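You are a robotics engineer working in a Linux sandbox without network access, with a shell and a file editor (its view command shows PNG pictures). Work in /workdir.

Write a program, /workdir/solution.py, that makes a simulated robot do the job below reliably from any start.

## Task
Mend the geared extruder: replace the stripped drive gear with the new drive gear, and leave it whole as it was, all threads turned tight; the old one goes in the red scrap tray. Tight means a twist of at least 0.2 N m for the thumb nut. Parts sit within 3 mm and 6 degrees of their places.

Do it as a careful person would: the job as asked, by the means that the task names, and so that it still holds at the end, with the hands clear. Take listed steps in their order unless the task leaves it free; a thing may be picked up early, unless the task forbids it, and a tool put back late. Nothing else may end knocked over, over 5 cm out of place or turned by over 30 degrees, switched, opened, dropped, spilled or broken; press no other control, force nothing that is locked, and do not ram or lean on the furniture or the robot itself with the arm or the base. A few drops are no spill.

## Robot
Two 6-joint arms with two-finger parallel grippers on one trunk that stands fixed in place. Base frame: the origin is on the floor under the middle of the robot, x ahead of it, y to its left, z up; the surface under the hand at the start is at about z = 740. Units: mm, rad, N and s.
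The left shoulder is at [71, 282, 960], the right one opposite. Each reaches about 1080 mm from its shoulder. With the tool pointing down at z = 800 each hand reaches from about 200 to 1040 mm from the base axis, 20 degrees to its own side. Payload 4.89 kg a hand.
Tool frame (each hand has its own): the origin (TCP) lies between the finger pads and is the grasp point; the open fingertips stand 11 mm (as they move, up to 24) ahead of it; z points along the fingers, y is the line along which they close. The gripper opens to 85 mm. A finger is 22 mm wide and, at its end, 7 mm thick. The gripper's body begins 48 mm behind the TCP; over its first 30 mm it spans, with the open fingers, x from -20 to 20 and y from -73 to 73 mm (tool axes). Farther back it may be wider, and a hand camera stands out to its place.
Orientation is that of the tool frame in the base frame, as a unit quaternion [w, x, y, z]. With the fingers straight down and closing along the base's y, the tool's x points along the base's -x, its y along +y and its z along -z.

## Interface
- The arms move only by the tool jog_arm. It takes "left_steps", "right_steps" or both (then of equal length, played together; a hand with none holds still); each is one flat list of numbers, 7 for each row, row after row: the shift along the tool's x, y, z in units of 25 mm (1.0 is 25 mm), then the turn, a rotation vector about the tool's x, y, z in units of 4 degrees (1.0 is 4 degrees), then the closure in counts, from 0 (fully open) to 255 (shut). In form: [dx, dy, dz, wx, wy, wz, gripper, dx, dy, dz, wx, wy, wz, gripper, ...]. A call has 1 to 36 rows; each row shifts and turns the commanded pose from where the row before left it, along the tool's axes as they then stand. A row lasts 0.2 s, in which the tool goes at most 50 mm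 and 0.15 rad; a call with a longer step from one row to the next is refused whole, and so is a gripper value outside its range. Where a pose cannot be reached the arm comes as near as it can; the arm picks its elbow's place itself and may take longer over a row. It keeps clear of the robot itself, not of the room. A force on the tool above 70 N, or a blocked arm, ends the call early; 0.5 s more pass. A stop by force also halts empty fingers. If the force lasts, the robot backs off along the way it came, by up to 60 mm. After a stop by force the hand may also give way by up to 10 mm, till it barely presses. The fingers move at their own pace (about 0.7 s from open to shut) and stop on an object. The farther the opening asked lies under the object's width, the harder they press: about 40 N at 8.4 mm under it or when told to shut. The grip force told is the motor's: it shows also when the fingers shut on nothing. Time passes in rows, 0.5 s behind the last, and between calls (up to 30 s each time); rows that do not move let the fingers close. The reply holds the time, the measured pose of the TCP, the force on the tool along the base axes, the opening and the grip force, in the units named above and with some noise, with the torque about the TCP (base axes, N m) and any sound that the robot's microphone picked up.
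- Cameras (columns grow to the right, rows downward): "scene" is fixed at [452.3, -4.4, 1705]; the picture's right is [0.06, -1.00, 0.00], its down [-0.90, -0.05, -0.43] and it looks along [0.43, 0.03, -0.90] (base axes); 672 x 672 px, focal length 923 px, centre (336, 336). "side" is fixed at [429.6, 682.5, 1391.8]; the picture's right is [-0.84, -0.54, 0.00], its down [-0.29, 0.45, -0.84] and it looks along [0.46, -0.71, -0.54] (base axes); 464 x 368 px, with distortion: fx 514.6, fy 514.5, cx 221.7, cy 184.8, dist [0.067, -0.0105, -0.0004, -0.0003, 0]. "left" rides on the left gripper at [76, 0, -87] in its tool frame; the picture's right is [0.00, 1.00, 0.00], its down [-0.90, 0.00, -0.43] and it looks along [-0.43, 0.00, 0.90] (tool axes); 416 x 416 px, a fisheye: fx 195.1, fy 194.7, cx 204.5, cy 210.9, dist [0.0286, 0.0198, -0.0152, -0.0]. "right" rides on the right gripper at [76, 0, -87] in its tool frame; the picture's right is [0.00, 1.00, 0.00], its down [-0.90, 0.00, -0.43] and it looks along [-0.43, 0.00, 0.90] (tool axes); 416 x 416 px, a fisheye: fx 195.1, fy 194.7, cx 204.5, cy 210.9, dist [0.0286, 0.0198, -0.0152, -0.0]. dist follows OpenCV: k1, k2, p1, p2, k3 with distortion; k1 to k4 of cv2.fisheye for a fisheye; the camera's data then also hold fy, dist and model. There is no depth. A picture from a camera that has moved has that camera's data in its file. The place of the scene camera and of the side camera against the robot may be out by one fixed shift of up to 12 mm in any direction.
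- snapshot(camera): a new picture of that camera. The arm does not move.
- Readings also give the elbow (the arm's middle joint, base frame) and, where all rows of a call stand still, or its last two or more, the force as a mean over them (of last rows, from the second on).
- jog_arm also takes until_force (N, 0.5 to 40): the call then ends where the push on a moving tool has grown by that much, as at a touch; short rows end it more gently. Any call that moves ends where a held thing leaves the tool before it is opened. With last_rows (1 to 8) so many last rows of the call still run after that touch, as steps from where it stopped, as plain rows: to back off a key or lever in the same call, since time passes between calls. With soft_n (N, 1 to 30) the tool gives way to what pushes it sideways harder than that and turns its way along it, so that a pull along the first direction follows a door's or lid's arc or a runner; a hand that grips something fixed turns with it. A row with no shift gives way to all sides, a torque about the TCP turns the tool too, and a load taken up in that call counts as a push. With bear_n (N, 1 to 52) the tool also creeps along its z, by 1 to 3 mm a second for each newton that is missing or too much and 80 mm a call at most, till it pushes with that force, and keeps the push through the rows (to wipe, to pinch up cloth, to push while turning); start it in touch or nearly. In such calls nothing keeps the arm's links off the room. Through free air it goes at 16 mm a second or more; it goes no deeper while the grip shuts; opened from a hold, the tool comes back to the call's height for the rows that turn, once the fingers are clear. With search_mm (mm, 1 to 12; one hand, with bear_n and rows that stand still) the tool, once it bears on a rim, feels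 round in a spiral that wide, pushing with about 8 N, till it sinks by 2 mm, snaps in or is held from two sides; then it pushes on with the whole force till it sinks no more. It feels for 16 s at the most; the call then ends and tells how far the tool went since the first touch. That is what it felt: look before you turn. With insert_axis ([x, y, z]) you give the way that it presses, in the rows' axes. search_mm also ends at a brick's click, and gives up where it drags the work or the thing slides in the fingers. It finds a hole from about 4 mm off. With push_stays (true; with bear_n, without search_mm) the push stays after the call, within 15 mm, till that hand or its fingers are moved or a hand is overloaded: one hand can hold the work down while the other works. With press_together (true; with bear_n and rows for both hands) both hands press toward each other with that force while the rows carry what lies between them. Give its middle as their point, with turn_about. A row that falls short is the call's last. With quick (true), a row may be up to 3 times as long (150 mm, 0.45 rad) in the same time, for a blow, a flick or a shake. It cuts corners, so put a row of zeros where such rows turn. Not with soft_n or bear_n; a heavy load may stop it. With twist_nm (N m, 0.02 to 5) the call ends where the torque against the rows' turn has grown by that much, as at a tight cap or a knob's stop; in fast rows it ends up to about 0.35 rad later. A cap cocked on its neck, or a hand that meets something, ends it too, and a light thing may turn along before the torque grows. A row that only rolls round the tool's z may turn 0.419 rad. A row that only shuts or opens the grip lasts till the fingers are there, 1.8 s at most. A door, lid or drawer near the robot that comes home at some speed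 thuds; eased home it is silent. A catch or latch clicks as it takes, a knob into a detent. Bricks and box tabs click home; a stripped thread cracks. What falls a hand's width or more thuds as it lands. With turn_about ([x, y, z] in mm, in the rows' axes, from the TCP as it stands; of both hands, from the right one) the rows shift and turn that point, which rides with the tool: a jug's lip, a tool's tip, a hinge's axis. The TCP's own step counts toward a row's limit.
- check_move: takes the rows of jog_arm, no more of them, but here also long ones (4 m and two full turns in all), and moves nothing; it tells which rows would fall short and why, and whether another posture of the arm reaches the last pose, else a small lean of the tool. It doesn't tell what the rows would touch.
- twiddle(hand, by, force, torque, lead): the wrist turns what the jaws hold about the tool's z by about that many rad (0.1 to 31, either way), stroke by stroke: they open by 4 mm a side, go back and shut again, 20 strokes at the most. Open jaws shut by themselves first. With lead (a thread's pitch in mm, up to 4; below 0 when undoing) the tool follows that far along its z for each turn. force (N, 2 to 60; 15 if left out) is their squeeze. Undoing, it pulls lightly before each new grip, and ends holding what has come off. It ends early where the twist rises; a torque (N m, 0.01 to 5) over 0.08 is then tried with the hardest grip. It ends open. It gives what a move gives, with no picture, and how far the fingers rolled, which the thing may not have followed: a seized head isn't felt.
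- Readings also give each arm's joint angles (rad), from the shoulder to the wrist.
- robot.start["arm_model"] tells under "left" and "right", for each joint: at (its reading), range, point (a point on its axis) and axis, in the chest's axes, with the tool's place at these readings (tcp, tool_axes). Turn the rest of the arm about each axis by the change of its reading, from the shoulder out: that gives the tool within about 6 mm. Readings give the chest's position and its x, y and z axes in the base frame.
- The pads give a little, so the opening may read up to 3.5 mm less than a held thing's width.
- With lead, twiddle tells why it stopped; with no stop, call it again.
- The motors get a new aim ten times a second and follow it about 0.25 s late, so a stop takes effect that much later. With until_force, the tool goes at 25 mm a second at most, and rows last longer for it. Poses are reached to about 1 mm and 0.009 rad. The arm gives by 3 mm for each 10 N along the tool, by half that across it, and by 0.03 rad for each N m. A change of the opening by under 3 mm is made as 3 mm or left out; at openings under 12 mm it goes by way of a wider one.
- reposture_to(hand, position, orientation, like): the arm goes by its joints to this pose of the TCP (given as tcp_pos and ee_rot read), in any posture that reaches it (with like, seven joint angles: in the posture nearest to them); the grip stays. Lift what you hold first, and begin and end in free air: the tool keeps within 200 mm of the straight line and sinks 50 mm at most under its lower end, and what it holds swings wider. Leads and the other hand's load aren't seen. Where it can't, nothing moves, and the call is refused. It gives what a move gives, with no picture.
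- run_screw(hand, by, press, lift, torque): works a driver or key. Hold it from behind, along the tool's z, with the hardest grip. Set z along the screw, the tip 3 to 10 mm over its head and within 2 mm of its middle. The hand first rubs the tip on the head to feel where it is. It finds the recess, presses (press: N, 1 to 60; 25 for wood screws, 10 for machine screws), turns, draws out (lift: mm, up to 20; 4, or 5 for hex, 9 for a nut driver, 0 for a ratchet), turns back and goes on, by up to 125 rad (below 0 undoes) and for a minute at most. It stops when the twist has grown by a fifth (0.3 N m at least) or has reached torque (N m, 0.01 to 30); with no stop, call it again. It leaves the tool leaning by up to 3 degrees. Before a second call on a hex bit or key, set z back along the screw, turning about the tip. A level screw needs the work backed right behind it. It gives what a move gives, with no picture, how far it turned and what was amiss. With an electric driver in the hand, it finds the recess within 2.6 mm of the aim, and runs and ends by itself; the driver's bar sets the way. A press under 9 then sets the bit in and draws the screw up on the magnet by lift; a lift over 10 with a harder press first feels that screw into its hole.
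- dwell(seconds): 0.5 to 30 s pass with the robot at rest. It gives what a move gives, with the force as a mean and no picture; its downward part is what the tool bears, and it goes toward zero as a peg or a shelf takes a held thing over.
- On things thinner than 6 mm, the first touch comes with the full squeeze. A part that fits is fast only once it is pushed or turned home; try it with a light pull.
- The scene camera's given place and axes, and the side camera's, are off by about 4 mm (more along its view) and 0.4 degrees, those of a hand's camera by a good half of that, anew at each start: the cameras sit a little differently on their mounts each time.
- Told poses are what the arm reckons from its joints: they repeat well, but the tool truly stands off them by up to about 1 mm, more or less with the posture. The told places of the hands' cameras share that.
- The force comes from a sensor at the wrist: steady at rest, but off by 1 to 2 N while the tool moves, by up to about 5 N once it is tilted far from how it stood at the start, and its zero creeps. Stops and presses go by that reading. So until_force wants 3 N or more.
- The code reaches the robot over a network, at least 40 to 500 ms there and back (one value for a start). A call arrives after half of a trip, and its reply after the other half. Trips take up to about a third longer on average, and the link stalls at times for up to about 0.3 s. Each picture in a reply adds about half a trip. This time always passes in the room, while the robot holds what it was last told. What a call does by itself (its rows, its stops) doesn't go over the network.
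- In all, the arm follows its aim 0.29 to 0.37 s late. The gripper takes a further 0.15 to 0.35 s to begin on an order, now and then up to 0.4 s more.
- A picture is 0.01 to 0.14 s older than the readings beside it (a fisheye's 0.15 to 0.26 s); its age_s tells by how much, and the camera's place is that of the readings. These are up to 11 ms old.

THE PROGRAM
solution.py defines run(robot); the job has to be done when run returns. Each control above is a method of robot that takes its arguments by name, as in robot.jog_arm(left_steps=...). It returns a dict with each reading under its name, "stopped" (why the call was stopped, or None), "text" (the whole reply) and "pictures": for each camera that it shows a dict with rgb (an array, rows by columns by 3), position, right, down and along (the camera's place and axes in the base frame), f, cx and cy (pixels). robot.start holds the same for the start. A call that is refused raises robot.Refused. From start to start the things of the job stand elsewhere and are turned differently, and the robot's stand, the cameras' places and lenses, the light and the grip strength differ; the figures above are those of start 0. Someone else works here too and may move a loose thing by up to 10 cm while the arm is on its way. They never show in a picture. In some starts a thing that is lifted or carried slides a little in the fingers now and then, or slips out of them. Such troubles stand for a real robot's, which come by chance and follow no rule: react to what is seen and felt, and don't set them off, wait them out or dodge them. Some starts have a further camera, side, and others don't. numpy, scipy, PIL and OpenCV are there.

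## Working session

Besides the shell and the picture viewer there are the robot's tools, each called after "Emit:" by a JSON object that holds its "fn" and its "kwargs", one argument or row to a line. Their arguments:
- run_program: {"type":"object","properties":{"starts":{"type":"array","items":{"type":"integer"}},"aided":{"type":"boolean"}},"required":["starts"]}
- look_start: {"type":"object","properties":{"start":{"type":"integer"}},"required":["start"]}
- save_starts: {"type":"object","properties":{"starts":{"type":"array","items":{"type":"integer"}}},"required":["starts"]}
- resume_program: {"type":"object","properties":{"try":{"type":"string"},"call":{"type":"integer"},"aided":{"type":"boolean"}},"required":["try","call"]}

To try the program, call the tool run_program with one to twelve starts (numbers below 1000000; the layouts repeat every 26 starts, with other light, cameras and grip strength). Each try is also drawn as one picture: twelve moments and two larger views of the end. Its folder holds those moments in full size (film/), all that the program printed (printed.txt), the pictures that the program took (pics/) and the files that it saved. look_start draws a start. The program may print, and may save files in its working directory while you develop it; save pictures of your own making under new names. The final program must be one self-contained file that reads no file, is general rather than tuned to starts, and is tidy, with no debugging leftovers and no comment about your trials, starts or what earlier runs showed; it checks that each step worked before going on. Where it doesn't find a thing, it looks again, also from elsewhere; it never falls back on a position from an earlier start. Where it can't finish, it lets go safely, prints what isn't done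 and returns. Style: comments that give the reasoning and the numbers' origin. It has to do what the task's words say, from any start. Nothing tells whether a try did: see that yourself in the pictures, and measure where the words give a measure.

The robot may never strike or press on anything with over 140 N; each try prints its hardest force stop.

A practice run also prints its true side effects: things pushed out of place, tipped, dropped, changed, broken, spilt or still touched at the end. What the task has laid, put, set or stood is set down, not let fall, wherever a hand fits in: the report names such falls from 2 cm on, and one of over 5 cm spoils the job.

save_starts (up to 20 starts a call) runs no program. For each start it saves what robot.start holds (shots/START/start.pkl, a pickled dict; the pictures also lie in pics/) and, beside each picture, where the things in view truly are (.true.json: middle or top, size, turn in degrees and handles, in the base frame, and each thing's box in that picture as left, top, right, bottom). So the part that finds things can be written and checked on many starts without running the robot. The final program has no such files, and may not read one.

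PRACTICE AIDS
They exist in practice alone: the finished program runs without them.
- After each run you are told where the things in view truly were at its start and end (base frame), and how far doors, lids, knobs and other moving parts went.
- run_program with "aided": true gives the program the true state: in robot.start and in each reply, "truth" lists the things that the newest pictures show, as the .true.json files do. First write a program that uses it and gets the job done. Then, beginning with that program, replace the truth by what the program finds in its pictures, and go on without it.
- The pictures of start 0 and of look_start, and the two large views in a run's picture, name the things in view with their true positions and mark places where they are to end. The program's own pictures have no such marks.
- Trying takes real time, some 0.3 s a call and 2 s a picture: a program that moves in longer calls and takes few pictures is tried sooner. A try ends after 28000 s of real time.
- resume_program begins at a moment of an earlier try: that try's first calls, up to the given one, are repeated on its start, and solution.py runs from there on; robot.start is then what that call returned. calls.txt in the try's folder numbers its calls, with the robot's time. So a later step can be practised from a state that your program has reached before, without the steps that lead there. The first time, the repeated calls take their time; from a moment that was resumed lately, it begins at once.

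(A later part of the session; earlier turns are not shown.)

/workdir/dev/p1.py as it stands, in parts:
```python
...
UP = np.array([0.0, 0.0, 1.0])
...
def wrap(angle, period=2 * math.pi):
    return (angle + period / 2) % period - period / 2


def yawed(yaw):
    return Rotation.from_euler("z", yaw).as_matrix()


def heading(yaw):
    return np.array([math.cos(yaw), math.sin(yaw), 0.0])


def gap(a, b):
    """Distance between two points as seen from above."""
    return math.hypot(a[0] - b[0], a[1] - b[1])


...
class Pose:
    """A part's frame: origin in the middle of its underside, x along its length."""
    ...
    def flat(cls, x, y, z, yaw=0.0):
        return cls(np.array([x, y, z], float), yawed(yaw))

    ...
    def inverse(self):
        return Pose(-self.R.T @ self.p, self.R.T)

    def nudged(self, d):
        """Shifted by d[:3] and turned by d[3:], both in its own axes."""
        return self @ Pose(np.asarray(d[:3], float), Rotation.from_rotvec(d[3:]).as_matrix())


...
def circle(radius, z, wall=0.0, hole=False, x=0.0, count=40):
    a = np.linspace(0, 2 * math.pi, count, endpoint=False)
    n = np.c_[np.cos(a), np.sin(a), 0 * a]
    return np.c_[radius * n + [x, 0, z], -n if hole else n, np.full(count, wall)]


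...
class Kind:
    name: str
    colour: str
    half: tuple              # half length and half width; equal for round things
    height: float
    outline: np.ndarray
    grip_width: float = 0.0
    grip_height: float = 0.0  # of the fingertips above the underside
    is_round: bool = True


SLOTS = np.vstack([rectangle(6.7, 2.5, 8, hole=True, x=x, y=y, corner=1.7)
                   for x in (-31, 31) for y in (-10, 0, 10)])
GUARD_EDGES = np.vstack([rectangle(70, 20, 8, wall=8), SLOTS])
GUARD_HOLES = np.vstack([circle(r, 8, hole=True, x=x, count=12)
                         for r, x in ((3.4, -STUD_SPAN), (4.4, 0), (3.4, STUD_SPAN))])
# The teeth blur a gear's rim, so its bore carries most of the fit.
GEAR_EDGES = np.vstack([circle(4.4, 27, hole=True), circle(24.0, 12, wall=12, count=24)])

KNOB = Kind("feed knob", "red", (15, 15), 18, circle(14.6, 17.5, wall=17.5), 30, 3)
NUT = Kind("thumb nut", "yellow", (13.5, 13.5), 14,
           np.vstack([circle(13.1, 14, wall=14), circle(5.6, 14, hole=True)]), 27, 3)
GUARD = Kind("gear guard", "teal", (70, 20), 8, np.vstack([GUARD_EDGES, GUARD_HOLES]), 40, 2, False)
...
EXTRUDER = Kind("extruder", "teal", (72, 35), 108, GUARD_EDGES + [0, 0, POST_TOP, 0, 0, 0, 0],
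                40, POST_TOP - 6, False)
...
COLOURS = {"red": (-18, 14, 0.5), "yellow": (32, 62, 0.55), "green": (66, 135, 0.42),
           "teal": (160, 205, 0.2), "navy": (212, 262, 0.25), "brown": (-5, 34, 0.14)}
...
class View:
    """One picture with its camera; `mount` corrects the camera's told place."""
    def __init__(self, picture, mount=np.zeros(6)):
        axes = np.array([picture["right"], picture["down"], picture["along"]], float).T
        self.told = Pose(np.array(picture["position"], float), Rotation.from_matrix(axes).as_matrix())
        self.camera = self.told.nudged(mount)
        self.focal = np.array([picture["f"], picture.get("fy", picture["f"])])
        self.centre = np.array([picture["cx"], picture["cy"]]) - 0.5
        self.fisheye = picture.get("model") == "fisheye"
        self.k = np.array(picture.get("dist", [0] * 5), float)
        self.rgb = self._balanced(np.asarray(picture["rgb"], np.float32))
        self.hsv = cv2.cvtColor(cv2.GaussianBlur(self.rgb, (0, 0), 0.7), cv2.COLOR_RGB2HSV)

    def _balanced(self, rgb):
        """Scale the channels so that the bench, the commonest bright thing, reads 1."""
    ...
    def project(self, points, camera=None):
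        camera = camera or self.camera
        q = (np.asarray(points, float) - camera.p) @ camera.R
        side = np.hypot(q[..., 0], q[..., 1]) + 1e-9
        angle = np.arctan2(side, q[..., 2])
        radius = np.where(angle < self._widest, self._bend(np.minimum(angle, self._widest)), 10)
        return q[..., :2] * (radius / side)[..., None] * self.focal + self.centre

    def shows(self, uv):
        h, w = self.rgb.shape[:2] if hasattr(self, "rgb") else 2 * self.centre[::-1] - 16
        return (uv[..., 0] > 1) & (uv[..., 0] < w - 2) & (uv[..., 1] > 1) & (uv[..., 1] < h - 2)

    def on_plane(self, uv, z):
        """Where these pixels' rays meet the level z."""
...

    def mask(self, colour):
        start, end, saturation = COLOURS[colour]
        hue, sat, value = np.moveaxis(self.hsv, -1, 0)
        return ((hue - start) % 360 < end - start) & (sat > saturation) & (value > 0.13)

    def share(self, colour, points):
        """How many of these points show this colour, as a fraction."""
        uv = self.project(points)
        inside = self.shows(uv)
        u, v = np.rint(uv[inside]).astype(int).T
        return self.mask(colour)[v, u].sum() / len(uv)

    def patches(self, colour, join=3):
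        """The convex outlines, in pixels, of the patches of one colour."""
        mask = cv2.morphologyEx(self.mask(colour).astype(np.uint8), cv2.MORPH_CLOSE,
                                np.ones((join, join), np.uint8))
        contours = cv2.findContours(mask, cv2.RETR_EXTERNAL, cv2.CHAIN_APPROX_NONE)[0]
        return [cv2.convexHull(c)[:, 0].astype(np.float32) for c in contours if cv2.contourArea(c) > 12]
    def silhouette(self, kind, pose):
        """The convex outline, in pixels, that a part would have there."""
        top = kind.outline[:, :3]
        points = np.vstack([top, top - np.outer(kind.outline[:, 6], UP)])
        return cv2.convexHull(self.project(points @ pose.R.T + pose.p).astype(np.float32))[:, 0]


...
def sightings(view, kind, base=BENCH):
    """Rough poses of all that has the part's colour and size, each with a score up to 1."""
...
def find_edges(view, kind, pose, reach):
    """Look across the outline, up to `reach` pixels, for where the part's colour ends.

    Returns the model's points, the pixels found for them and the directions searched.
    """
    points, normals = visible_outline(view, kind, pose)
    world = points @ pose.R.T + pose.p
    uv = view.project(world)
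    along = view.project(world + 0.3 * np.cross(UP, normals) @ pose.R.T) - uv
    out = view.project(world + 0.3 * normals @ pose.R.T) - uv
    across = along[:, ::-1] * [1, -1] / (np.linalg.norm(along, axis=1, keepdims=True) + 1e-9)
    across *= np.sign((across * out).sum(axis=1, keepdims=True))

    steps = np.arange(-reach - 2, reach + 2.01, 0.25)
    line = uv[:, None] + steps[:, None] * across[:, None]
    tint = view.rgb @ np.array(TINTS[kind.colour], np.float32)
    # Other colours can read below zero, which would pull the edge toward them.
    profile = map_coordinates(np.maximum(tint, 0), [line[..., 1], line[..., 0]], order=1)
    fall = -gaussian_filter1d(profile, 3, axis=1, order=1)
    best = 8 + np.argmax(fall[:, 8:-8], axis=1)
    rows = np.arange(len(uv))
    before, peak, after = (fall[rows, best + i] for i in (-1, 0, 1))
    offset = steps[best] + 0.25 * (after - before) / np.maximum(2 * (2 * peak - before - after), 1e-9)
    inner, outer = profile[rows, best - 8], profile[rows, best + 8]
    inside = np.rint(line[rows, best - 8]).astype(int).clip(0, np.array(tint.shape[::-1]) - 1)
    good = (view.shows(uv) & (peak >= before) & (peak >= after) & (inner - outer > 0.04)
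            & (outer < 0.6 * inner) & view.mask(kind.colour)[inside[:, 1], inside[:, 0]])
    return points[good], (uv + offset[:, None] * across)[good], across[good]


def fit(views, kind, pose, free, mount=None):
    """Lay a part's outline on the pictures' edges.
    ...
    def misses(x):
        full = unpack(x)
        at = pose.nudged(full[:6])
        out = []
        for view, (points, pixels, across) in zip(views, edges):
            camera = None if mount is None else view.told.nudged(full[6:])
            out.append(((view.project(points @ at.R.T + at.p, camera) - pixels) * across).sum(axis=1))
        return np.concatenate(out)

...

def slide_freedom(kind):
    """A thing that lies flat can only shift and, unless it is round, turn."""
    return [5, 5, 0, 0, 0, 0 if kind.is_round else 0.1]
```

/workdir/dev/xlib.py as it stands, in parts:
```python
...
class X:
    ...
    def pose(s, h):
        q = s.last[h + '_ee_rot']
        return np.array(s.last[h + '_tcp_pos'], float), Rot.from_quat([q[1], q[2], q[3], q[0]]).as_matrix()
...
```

View /tmp/m.png

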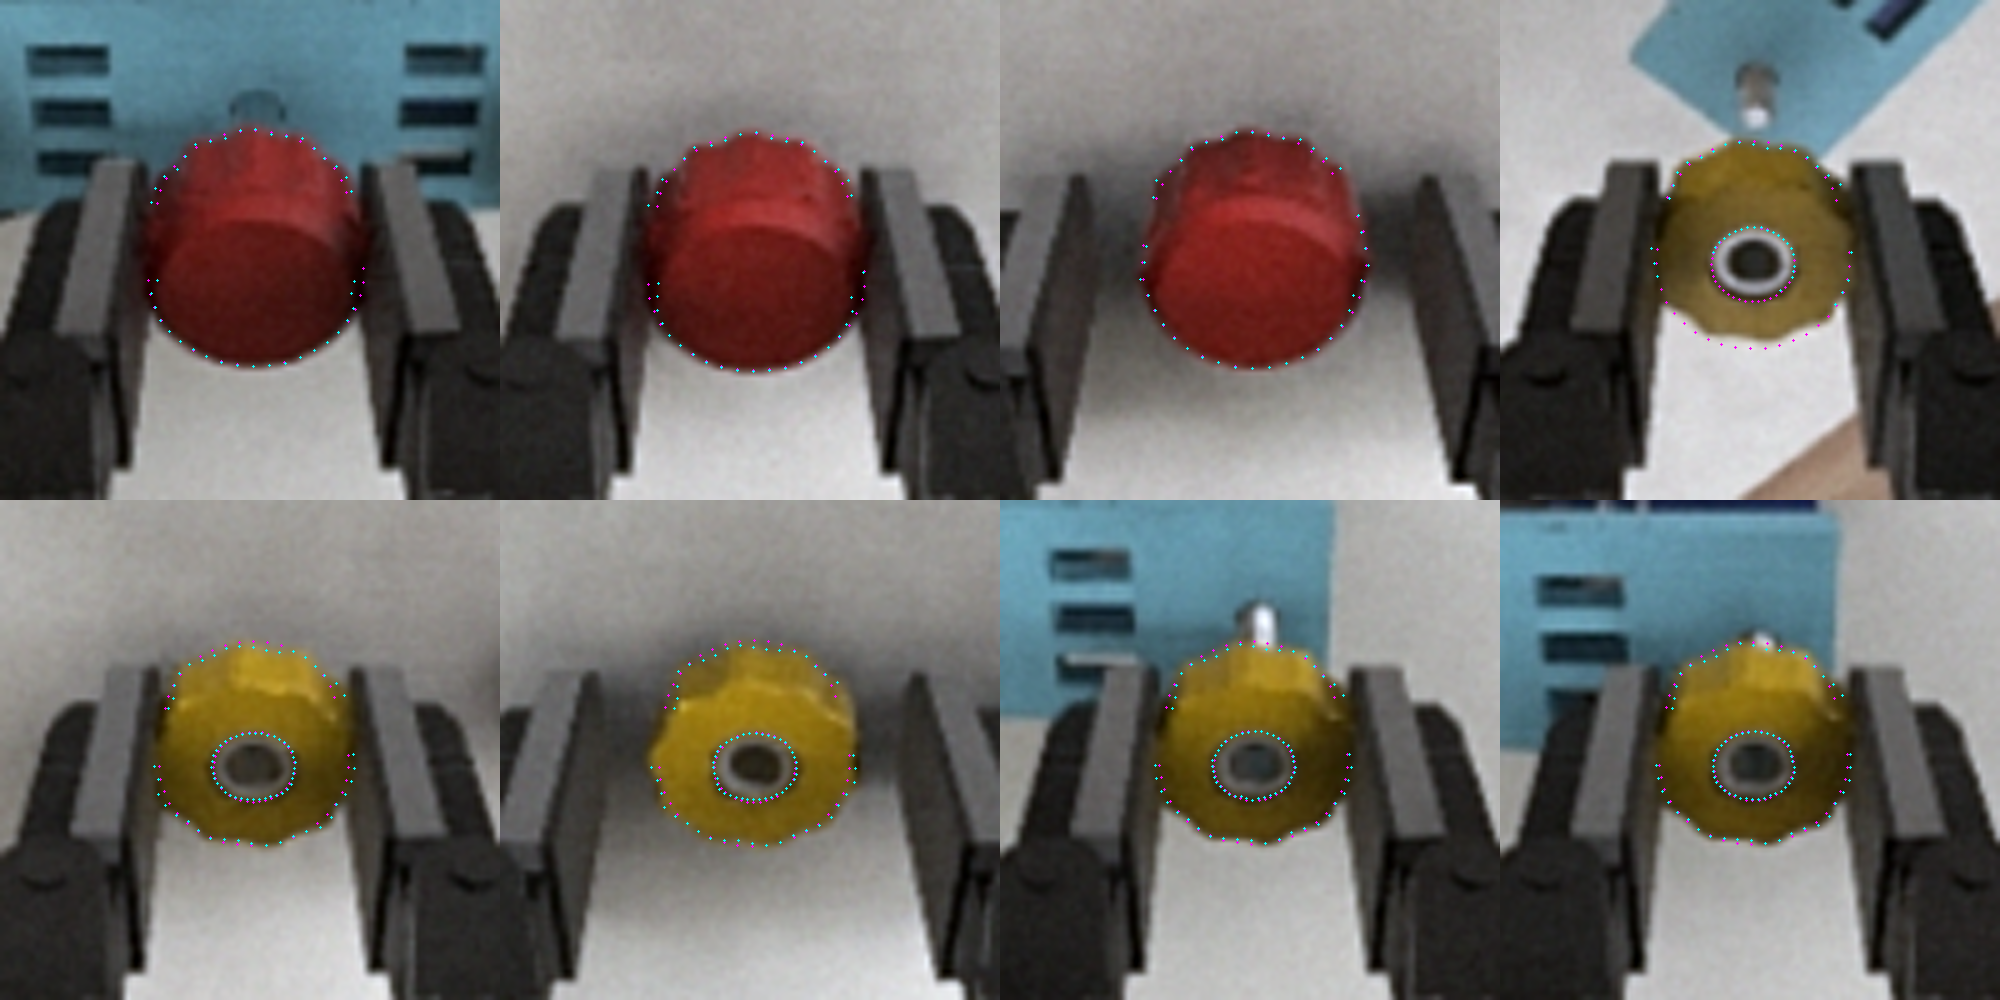

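```bash
cd /workdir; cat > dev/tf4.py <<'EOF'
import sys; sys.path.insert(0,'dev')
from p1 import *; import pickle, json, time, glob
from PIL import Image
np.set_printoptions(precision=2,suppress=True,linewidth=200)
def load(f): return pickle.load(open(f,'rb'))
def T(d,n): return [t for t in d['truth'] if t['name']==n]
def tool(d,h='left'):
    q=d['read'][h+'_ee_rot']; return Pose(np.array(d['read'][h+'_tcp_pos']),Rotation.from_quat([*q[1:],q[0]]).as_matrix())
F=['005_start2/c2','005_start2/c3','006_start2/d0','006_start2/d1']
V=[View(load(f'runs/{f}.pkl')['pic']) for f in F]
g0=Pose.flat(575,20,740,math.pi/2)
for v in V: p,q,_=fit([v],EXTRUDER,g0,slide_freedom(EXTRUDER)); print(p.p,np.degrees(p.yaw),q)
p,q,m=fit(V,EXTRUDER,g0,slide_freedom(EXTRUDER),np.zeros(6)); print(p.p,np.degrees(p.yaw),q,m[:3],np.degrees(m[3:]))
# radial misfit of edges, by angle, with the part at its nominal place
def radial(v,kind,pose):
    pts,pix,ac=find_edges(v,kind,pose,3)
    out=[]
    for P,u in zip(pts,pix):
        w=pose.R.T@(v.on_plane(u,pose.p[2]+P[2])-pose.p); out.append((round(P[2]),np.hypot(*P[:2]).round(1),w[0],w[1]))
    out=np.array(out)
    for key in sorted(set(map(tuple,out[:,:2]))):
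        w=out[(out[:,0]==key[0])&(out[:,1]==key[1])][:,2:]
        if len(w)<6: continue
        r=least_squares(lambda x:np.hypot(w[:,0]-x[0],w[:,1]-x[1])-x[2],[0,0,key[1]],loss='cauchy',f_scale=.3).x
        print('    z,r',key,len(w),'mean r',np.hypot(*w.T).mean().round(2),'circle',r)
for f,kind,at in (('004_start2/b6',KNOB,(0,0,90)),('005_start2/c2',NUT,(58,0,87)),('005_start2/c2',NUT,(-58,0,87)),('005_start2/c3',NUT,(58,0,87))):
    d=load(f'runs/{f}.pkl'); v=View(d['pic'],m); e=fit([v],EXTRUDER,g0,slide_freedom(EXTRUDER))[0]; print(f,kind.name,e.p); radial(v,kind,e@Pose.flat(*at))
for s in (5,11,14,16,18,22):
    D=[load(f'runs/008_start{s}/f{i}.pkl') for i in range(2)]; V=[View(d['pic']) for d in D]
    p,q,mm=fit(V,EXTRUDER,fit(V[:1],EXTRUDER,sightings(V[0],EXTRUDER)[0][1],slide_freedom(EXTRUDER))[0],slide_freedom(EXTRUDER),np.zeros(6))
    print(s); radial(V[1],KNOB,p@Pose.flat(0,0,90))
EOF
python dev/tf4.py
```

```text
[576.71  23.36 740.  ] 89.64053782960428 0.7298850574712644
[575.    24.84 740.  ] 89.40887165249733 0.6609195402298851
[573.02  23.27 740.  ] 89.6369888280734 0.6839080459770115
[573.05  22.33 740.  ] 89.44917633754775 0.8275862068965517
[574.9  21.5 740. ] 89.49098382362294 0.7974137931034483 [-1.3  -1.54 -3.13] [-0.01  0.03  0.06]
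004_start2/b6 feed knob [575.16  21.33 740.  ]
    z,r (np.float64(0.0), np.float64(14.6)) 18 mean r 13.47 circle [ 0.07 -0.57 13.93]
    z,r (np.float64(18.0), np.float64(14.6)) 22 mean r 12.89 circle [ 0.16  0.89 13.4 ]
005_start2/c2 thumb nut [574.9   21.48 740.  ]
    z,r (np.float64(0.0), np.float64(13.1)) 16 mean r 11.6 circle [ 0.5  -2.46 13.43]
    z,r (np.float64(14.0), np.float64(5.6)) 40 mean r 5.46 circle [0.25 0.19 5.47]
    z,r (np.float64(14.0), np.float64(13.1)) 22 mean r 13.12 circle [ 0.23  0.49 13.43]
005_start2/c2 thumb nut [574.9   21.48 740.  ]
    z,r (np.float64(0.0), np.float64(13.1)) 17 mean r 10.49 circle [-2.55 -1.68 12.47]
    z,r (np.float64(14.0), np.float64(5.6)) 40 mean r 5.32 circle [0.69 0.52 5.34]
    z,r (np.float64(14.0), np.float64(13.1)) 21 mean r 13.23 circle [-0.02 -0.16 13.15]
005_start2/c3 thumb nut [574.92  21.55 740.  ]
    z,r (np.float64(0.0), np.float64(13.1)) 6 mean r 11.38 circle [ 0.85 -0.13 11.71]
    z,r (np.float64(14.0), np.float64(5.6)) 40 mean r 5.5 circle [ 0.09 -0.01  5.5 ]
    z,r (np.float64(14.0), np.float64(13.1)) 23 mean r 13.28 circle [ 0.27 -0.32 13.04]
5
    z,r (np.float64(0.0), np.float64(14.6)) 17 mean r 13.88 circle [-0.71  0.58 14.54]
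    z,r (np.float64(18.0), np.float64(14.6)) 23 mean r 12.81 circle [ 1.66 -0.59 13.79]
11
    z,r (np.float64(0.0), np.float64(14.6)) 18 mean r 13.63 circle [-0.64  0.28 14.13]
    z,r (np.float64(18.0), np.float64(14.6)) 22 mean r 12.86 circle [ 0.98 -0.57 13.5 ]
14
    z,r (np.float64(0.0), np.float64(14.6)) 17 mean r 13.44 circle [ 0.95  0.23 14.17]
    z,r (np.float64(18.0), np.float64(14.6)) 23 mean r 12.97 circle [-1.1  -0.47 13.58]
16
    z,r (np.float64(0.0), np.float64(14.6)) 18 mean r 13.57 circle [-0.55  0.3  14.03]
    z,r (np.float64(18.0), np.float64(14.6)) 22 mean r 12.8 circle [ 1.15 -0.58 13.53]
18
    z,r (np.float64(0.0), np.float64(14.6)) 18 mean r 13.68 circle [ 0.33  0.23 13.97]
    z,r (np.float64(18.0), np.float64(14.6)) 22 mean r 12.75 circle [-1.34 -0.32 13.54]
22
    z,r (np.float64(0.0), np.float64(14.6)) 18 mean r 13.76 circle [-0.59  0.43 14.3 ]
    z,r (np.float64(18.0), np.float64(14.6)) 22 mean r 12.91 circle [ 1.28 -0.72 13.77]
```

```bash
cd /workdir; python - <<'EOF'
import re
s=open('dev/p1.py').read()
s=s.replace('''KNOB = Kind("feed knob", "red", (15, 15), 18, circle(14.6, 17.5, wall=17.5), 30, 3)
NUT = Kind("thumb nut", "yellow", (13.5, 13.5), 14,
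           np.vstack([circle(13.1, 14, wall=14), circle(5.6, 14, hole=True)]), 27, 3)''','''KNOB = Kind("feed knob", "red", (15, 15), 18, circle(13.9, 15.5, wall=14.8), 30, 2.5)
NUT = Kind("thumb nut", "yellow", (13.5, 13.5), 14,
           np.vstack([circle(13.2, 14, wall=11.3), circle(5.45, 14, hole=True)]), 27, 2.5)''')
s=s.replace('''    def nudged(self, d):''','''    def raised(self, height):
        return Pose(self.p + height * UP, self.R)

    def place(self, points):
        """Points given in this frame, in the base frame."""
        return points @ self.R.T + self.p

    def nudged(self, d):''')
s=s.replace('''    is_round: bool = True

''','''    is_round: bool = True

    @property
    def face(self):
        """Points 3 mm inside the outline, which show the part's own colour."""
        return self.outline[:, :3] - 3 * self.outline[:, 3:6]

    @property
    def footprint(self):
        """Points on the underside, at most 12 mm apart."""
        x, y = np.meshgrid(*(np.linspace(-h, h, math.ceil(h / 6) + 1) for h in self.half))
        return np.c_[x.ravel(), y.ravel(), np.zeros(x.size)]

''')
s=s.replace('''    def mask(self, colour):
        start, end, saturation = COLOURS[colour]
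        hue, sat, value = np.moveaxis(self.hsv, -1, 0)
        return ((hue - start) % 360 < end - start) & (sat > saturation) & (value > 0.13)

    def share(self, colour, points):
        """How many of these points show this colour, as a fraction."""
        uv = self.project(points)
        inside = self.shows(uv)
        u, v = np.rint(uv[inside]).astype(int).T
        return self.mask(colour)[v, u].sum() / len(uv)
''','''    def mask(self, colour):
        if colour not in self.masks:
            hue, sat, value = np.moveaxis(self.hsv, -1, 0)
            if colour == "bench":    # grey, and no darker than the shadows on it
                self.masks[colour] = (sat < 0.13) & (value > 0.5)
            else:
                start, end, least = COLOURS[colour]
                self.masks[colour] = ((hue - start) % 360 < end - start) & (sat > least) & (value > 0.13)
        return self.masks[colour]

    def coloured(self, colour, points):
        """Which of these points show this colour."""
        uv = self.project(points)
        inside = self.shows(uv)
        u, v = np.rint(uv * inside[:, None]).astype(int).T
        return self.mask(colour)[v, u] & inside
''')
s=s.replace('''        self.rgb = self._balanced(np.asarray(picture["rgb"], np.float32))
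''','''        self.size = np.array(np.shape(picture["rgb"])[1::-1])
        self.masks = {}
        self.rgb = self._balanced(np.asarray(picture["rgb"], np.float32))
''')
s=s.replace('''        h, w = self.rgb.shape[:2] if hasattr(self, "rgb") else 2 * self.centre[::-1] - 16
        return (uv[..., 0] > 1) & (uv[..., 0] < w - 2) & (uv[..., 1] > 1) & (uv[..., 1] < h - 2)
''','''        return ((uv > 1) & (uv < self.size - 2)).all(axis=-1)
''')
s=s.replace("self.project(points @ pose.R.T + pose.p)","self.project(pose.place(points))").replace("world = points @ pose.R.T + pose.p","world = pose.place(points)").replace("points @ at.R.T + at.p","at.place(points)")
s=s.replace(".clip(0, np.array(tint.shape[::-1]) - 1)",".clip(0, view.size - 1)")
s=s.replace('''def slide_freedom(kind):
    """A thing that lies flat can only shift and, unless it is round, turn."""
    return [5, 5, 0, 0, 0, 0 if kind.is_round else 0.1]
''','''def slide_freedom(kind):
    """A thing that lies flat can only shift and, unless it is round, turn."""
    return [5, 5, 0, 0, 0, 0 if kind.is_round else 0.1]


def measure(view, kind, guesses):
    """The pose that fits the picture best, starting from each guess; None if none fits."""
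    best, least = None, 0.2
    for guess in guesses:
        pose, quality, _ = fit([view], kind, guess, slide_freedom(kind))
        # The fingers may hide much of a part, but the bench never shows through it.
        if quality > least and view.coloured("bench", pose.place(kind.face)).mean() < 0.12:
            best, least = pose, quality
    return best
''')
open('dev/p1.py','w').write(s)
EOF
cat > dev/p2.py <<'EOF'


# ------------------------------------------------------------------- the arms

STILL = np.zeros(6)
ROLL_LIMIT = 2.95                # the wrists turn 3.05 rad either way
FULL_OPENING = 85.0


class Setback(Exception):
    """A step has gone wrong; after a fresh look it may be tried again."""


def pointing(yaw, lean=0.0):
    """Tool axes with the fingers down, then tipped toward `yaw`; the camera is behind them."""
    return yawed(yaw) @ np.diag([-1.0, 1.0, -1.0]) @ Rotation.from_euler("y", -lean).as_matrix()


def tip_length(opening):
    """How far the fingertips, which swing on 57 mm links, stand ahead of the TCP."""
    return math.sqrt(57.15 ** 2 - (opening / 2 - 5.8) ** 2) - 32.85


def grasp_on(kind, pose, turn=0.0, lean=0.0):
    """The tool pose that takes a part; a leaning finger, 22 mm wide, dips one corner."""
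    axes = pointing(pose.yaw + turn, lean)
    tips = pose.p + (kind.grip_height + 11 * math.sin(lean)) * UP
    return Pose(tips - tip_length(kind.grip_width) * axes[:, 2], axes)


def hand_balls(tool, opening):
    """The gripper as balls (x, y, z, radius): fingers, knuckles, body and camera."""
    y = opening / 2
    finger = np.array([[0, y + 4, tip_length(opening) - 11, 11], [0, y + 12, -18, 14],
                       [0, y / 2 + 32, -58, 21]])
    balls = np.vstack([finger, finger * [1, -1, 1, 1], [[0, 0, -95, 42], [0, 0, -150, 45], [76, 0, -87, 25]]])
    return np.c_[tool.place(balls[:, :3]), balls[:, 3]]


def part_balls(kind, pose):
    return np.pad(pose.place(kind.footprint), ((0, 0), (0, 1)))


def headroom(balls, things, margin):
    """How far the balls stay above those things (kind, pose) that lie within `margin` in plan."""
    room = math.inf
    for kind, pose in things:
        outside = np.maximum(np.abs((balls[:, :3] - pose.p) @ pose.R)[:, :2] - kind.half, 0)
        near = balls[np.linalg.norm(outside, axis=1) < balls[:, 3] + margin]
        room = min(room, (near[:, 2] - near[:, 3]).min(initial=math.inf) - pose.p[2] - kind.height)
    return room


class Hand:
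    """One arm.  Its rows count from the pose last commanded, which `aim` keeps track of."""

    def __init__(self, robot, name, readings):
        self.robot, self.name, self.readings = robot, name, readings
        self.side = 1 if name == "left" else -1
        self.shoulder = np.array([60.0, 420.0 * self.side, 960.0])   # on the first joint's axis
        self.aim = self.pose
        self.opening = FULL_OPENING      # as last asked for
        self.mount = np.zeros(6)         # correction to the camera's told place
        self.load = None                 # the part that it carries,
        self.hold = None                 # and that part's pose in the tool frame

    def reading(self, what):
        return self.readings[f"{self.name}_{what}"]

    @property
    def pose(self):
        w, x, y, z = self.reading("ee_rot")
        return Pose(np.array(self.reading("tcp_pos"), float), Rotation.from_quat([x, y, z, w]).as_matrix())

    @property
    def width(self):
        return self.reading("gripper_width")

    @property
    def wound(self):
        """The wrist's angle, counted clockwise as seen from behind the tool."""
        return -self.side * self.reading("joint angles")[6]

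    def grips(self, width):
        """The pads give, so the opening may read up to 3.5 mm short."""
        return width - 4.5 < self.width < width + 3

    # From the arm model: links of 425 and 392 mm and a wrist link of 100 mm move in one
    # upright plane; the wrist's centre lies 134 mm beside it and 242 mm behind the TCP.

    def _arm_plane(self, tool):
        wrist = tool.p - 242 * tool.R[:, 2] - self.shoulder
        offset = math.asin(134 / max(math.hypot(wrist[0], wrist[1]), 134))
        return wrist, math.atan2(wrist[1], wrist[0]) + self.side * offset

    def wound_at(self, tool):
        return wrap(self._arm_plane(tool)[1] - math.atan2(-tool.R[0, 1], tool.R[1, 1]))

    def slack(self, tool):
        """How much farther the arm could stretch than this pose needs."""
        wrist, bearing = self._arm_plane(tool)
        out = heading(bearing)
        tilt = math.atan2(tool.R[:, 2] @ out, -tool.R[2, 2])
        return 817 - math.hypot(wrist @ out - 100 * math.cos(tilt), wrist[2] - 100 * math.sin(tilt))

    def reaches(self, tool, slack):
        return self.slack(tool) >= slack and abs(self.wound_at(tool)) < ROLL_LIMIT - 0.15

    def within_reach(self, tool):
        """The pose, drawn in toward the shoulder if need be."""
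        inward = -heading(self._arm_plane(tool)[1])
        return Pose(tool.p + max(0, 4 - self.slack(tool)) * 1.1 * inward, tool.R)

    def between(self, a, b, pace):
        """Poses from a to b, a row apart, turning the way that the wrist's range allows."""
        spin = (self._arm_plane(b)[1] - self.wound_at(b)) - (self._arm_plane(a)[1] - self.wound_at(a))
        rest = Rotation.from_matrix(a.R.T @ yawed(-spin) @ b.R).as_rotvec()
        rows = max(np.linalg.norm(b.p - a.p) / pace, (abs(spin) + np.linalg.norm(rest)) / 0.14, 1)
        return [Pose(a.p + t * (b.p - a.p), yawed(t * spin) @ a.R @ Rotation.from_rotvec(t * rest).as_matrix())
                for t in np.linspace(0, 1, math.ceil(rows) + 1)]

    def rows_through(self, ways, pace):
        rows = []
        for start, goal in zip([self.aim, *ways], ways):
            path = self.between(start, goal, pace)
            for a, b in zip(path, path[1:]):
                step = a.inverse() @ b
                rows.append(np.r_[step.p, Rotation.from_matrix(step.R).as_rotvec()])
        return rows

    @staticmethod
    def rolls(angle, pace=0.415):
        """Rows that only roll the wrist; such a row may turn 0.419 rad."""
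        count = max(1, math.ceil(abs(angle) / pace))
        return [np.r_[0, 0, 0, 0, 0, angle / count]] * count

    def play(self, rows, opening=None, **options):
        """Run rows of a shift and a turn in the tool's axes; tell why they were cut short, if so."""
        if opening is not None:
            self.opening = opening
        closure = min(255.0, 3 * (85.3 - self.opening))
        stopped = None
        while rows and not stopped:
            flat = []
            for row in rows[:36]:
                self.aim = self.aim.nudged(row)
                flat += [*map(float, row[:3] / 25), *map(float, np.degrees(row[3:]) / 4), closure]
            rows = rows[36:]
            self.readings.update(self.robot.jog_arm(**{self.name + "_steps": flat}, **options))
            stopped = self.readings["stopped"]
        if stopped or "bear_n" in options:
            self.aim = self.pose
        if self.load and self.width < self.load.kind.grip_width - 8:
            lost, self.load = self.load, None
            lost.pose = lost.on_pin = None
            raise Setback(f"the {lost.kind.name} has slipped out of the fingers")
        return stopped

    def move(self, *ways, opening=None, pace=40):
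        """Go through free air.  The last row stands still, for sharp pictures and readings."""
        stopped = self.play(self.rows_through(ways, pace) + [STILL], opening)
        miss = self.aim.inverse() @ self.pose
        distance, angle = np.linalg.norm(miss.p), Rotation.from_matrix(miss.R).magnitude()
        if distance > 3 or angle > 0.025:    # more than the joints' friction explains
            self.aim = self.pose
        if stopped or distance > 15:
            raise Setback(f"the {self.name} arm did not get there ({stopped or 'out of reach'})")

    def settle(self, goal):
        """Take out the millimetre or so by which friction leaves the tool off its aim."""
        for _ in range(3):
            here = self.pose
            turn = goal.R @ here.R.T
            if (gap(here.p, goal.p) < 0.3 and abs(here.p[2] - goal.p[2]) < 0.8
                    and Rotation.from_matrix(turn).magnitude() < 0.005):
                return
            self.move(Pose(self.aim.p + goal.p - here.p, turn @ self.aim.R), pace=20)

    def feel(self, shift, force=5, pace=4):
        """Move straight and gently, stopping at a touch; tell whether there was one."""
        start, way = self.aim, shift / np.linalg.norm(shift)
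        touched = self.play(self.rows_through([Pose(start.p + shift, start.R)], pace), until_force=force)
        if touched:    # the commanded pose stays on the line, as far as the tool got
            self.aim = Pose(start.p + way * ((self.pose.p - start.p) @ way), start.R)
        return bool(touched)

    def set_jaws(self, opening):
        self.play([STILL, STILL], opening)

    def balls(self, tool):
        """The gripper and its load, were the tool at this pose."""
        balls = hand_balls(tool, max(self.opening, self.width))
        return np.vstack([balls, part_balls(self.load.kind, tool @ self.hold)]) if self.load else balls
EOF
python - <<'EOF'
import sys; sys.path.insert(0,'/workdir/dev')
exec(open('/workdir/dev/p1.py').read()+open('/workdir/dev/p2.py').read())
import pickle
for s in (0,3,7):
    d=pickle.load(open(f'/workdir/shots/{s}/start.pkl','rb'))
    for n in('left','right'):
        h=Hand(None,n,d); print(n,h.wound,h.wound_at(h.pose),h.slack(h.pose), h.slack(Pose(np.array([977,356*h.side,800.]),pointing(0))),h.slack(Pose(np.array([977,356*h.side,800.]),pointing(0,.2))), d[n+'_joint angles'])
EOF
```

```text
left 0.077 0.07722574150737094 313.1493123556015 3.4456192817629017 51.95539190853037 [-0.077, 0.047, 0.0, 1.813, 1.861, 1.571, -0.077]
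right 0.365 0.3645721970579885 227.7716472964089 3.4456192817629017 51.95539190853037 [0.365, 0.223, 0.0, 1.532, 1.754, 1.571, 0.365]
left -0.047 -0.04823291512805872 312.38817527782277 3.4456192817629017 51.95539190853037 [0.047, 0.051, 0.0, 1.812, 1.862, 1.571, 0.047]
right 0.18 0.1793334618898057 206.04397492195346 3.4456192817629017 51.95539190853037 [0.18, 0.361, 0.0, 1.454, 1.815, 1.571, 0.18]
left 0.11 0.11077240787616915 195.846370460721 3.4456192817629017 51.95539190853037 [-0.11, 0.251, 0.0, 1.415, 1.667, 1.571, -0.11]
right 0.269 0.2701003826532844 249.7679734469557 3.4456192817629017 51.95539190853037 [0.271, 0.279, 0.0, 1.609, 1.888, 1.571, 0.269]
```

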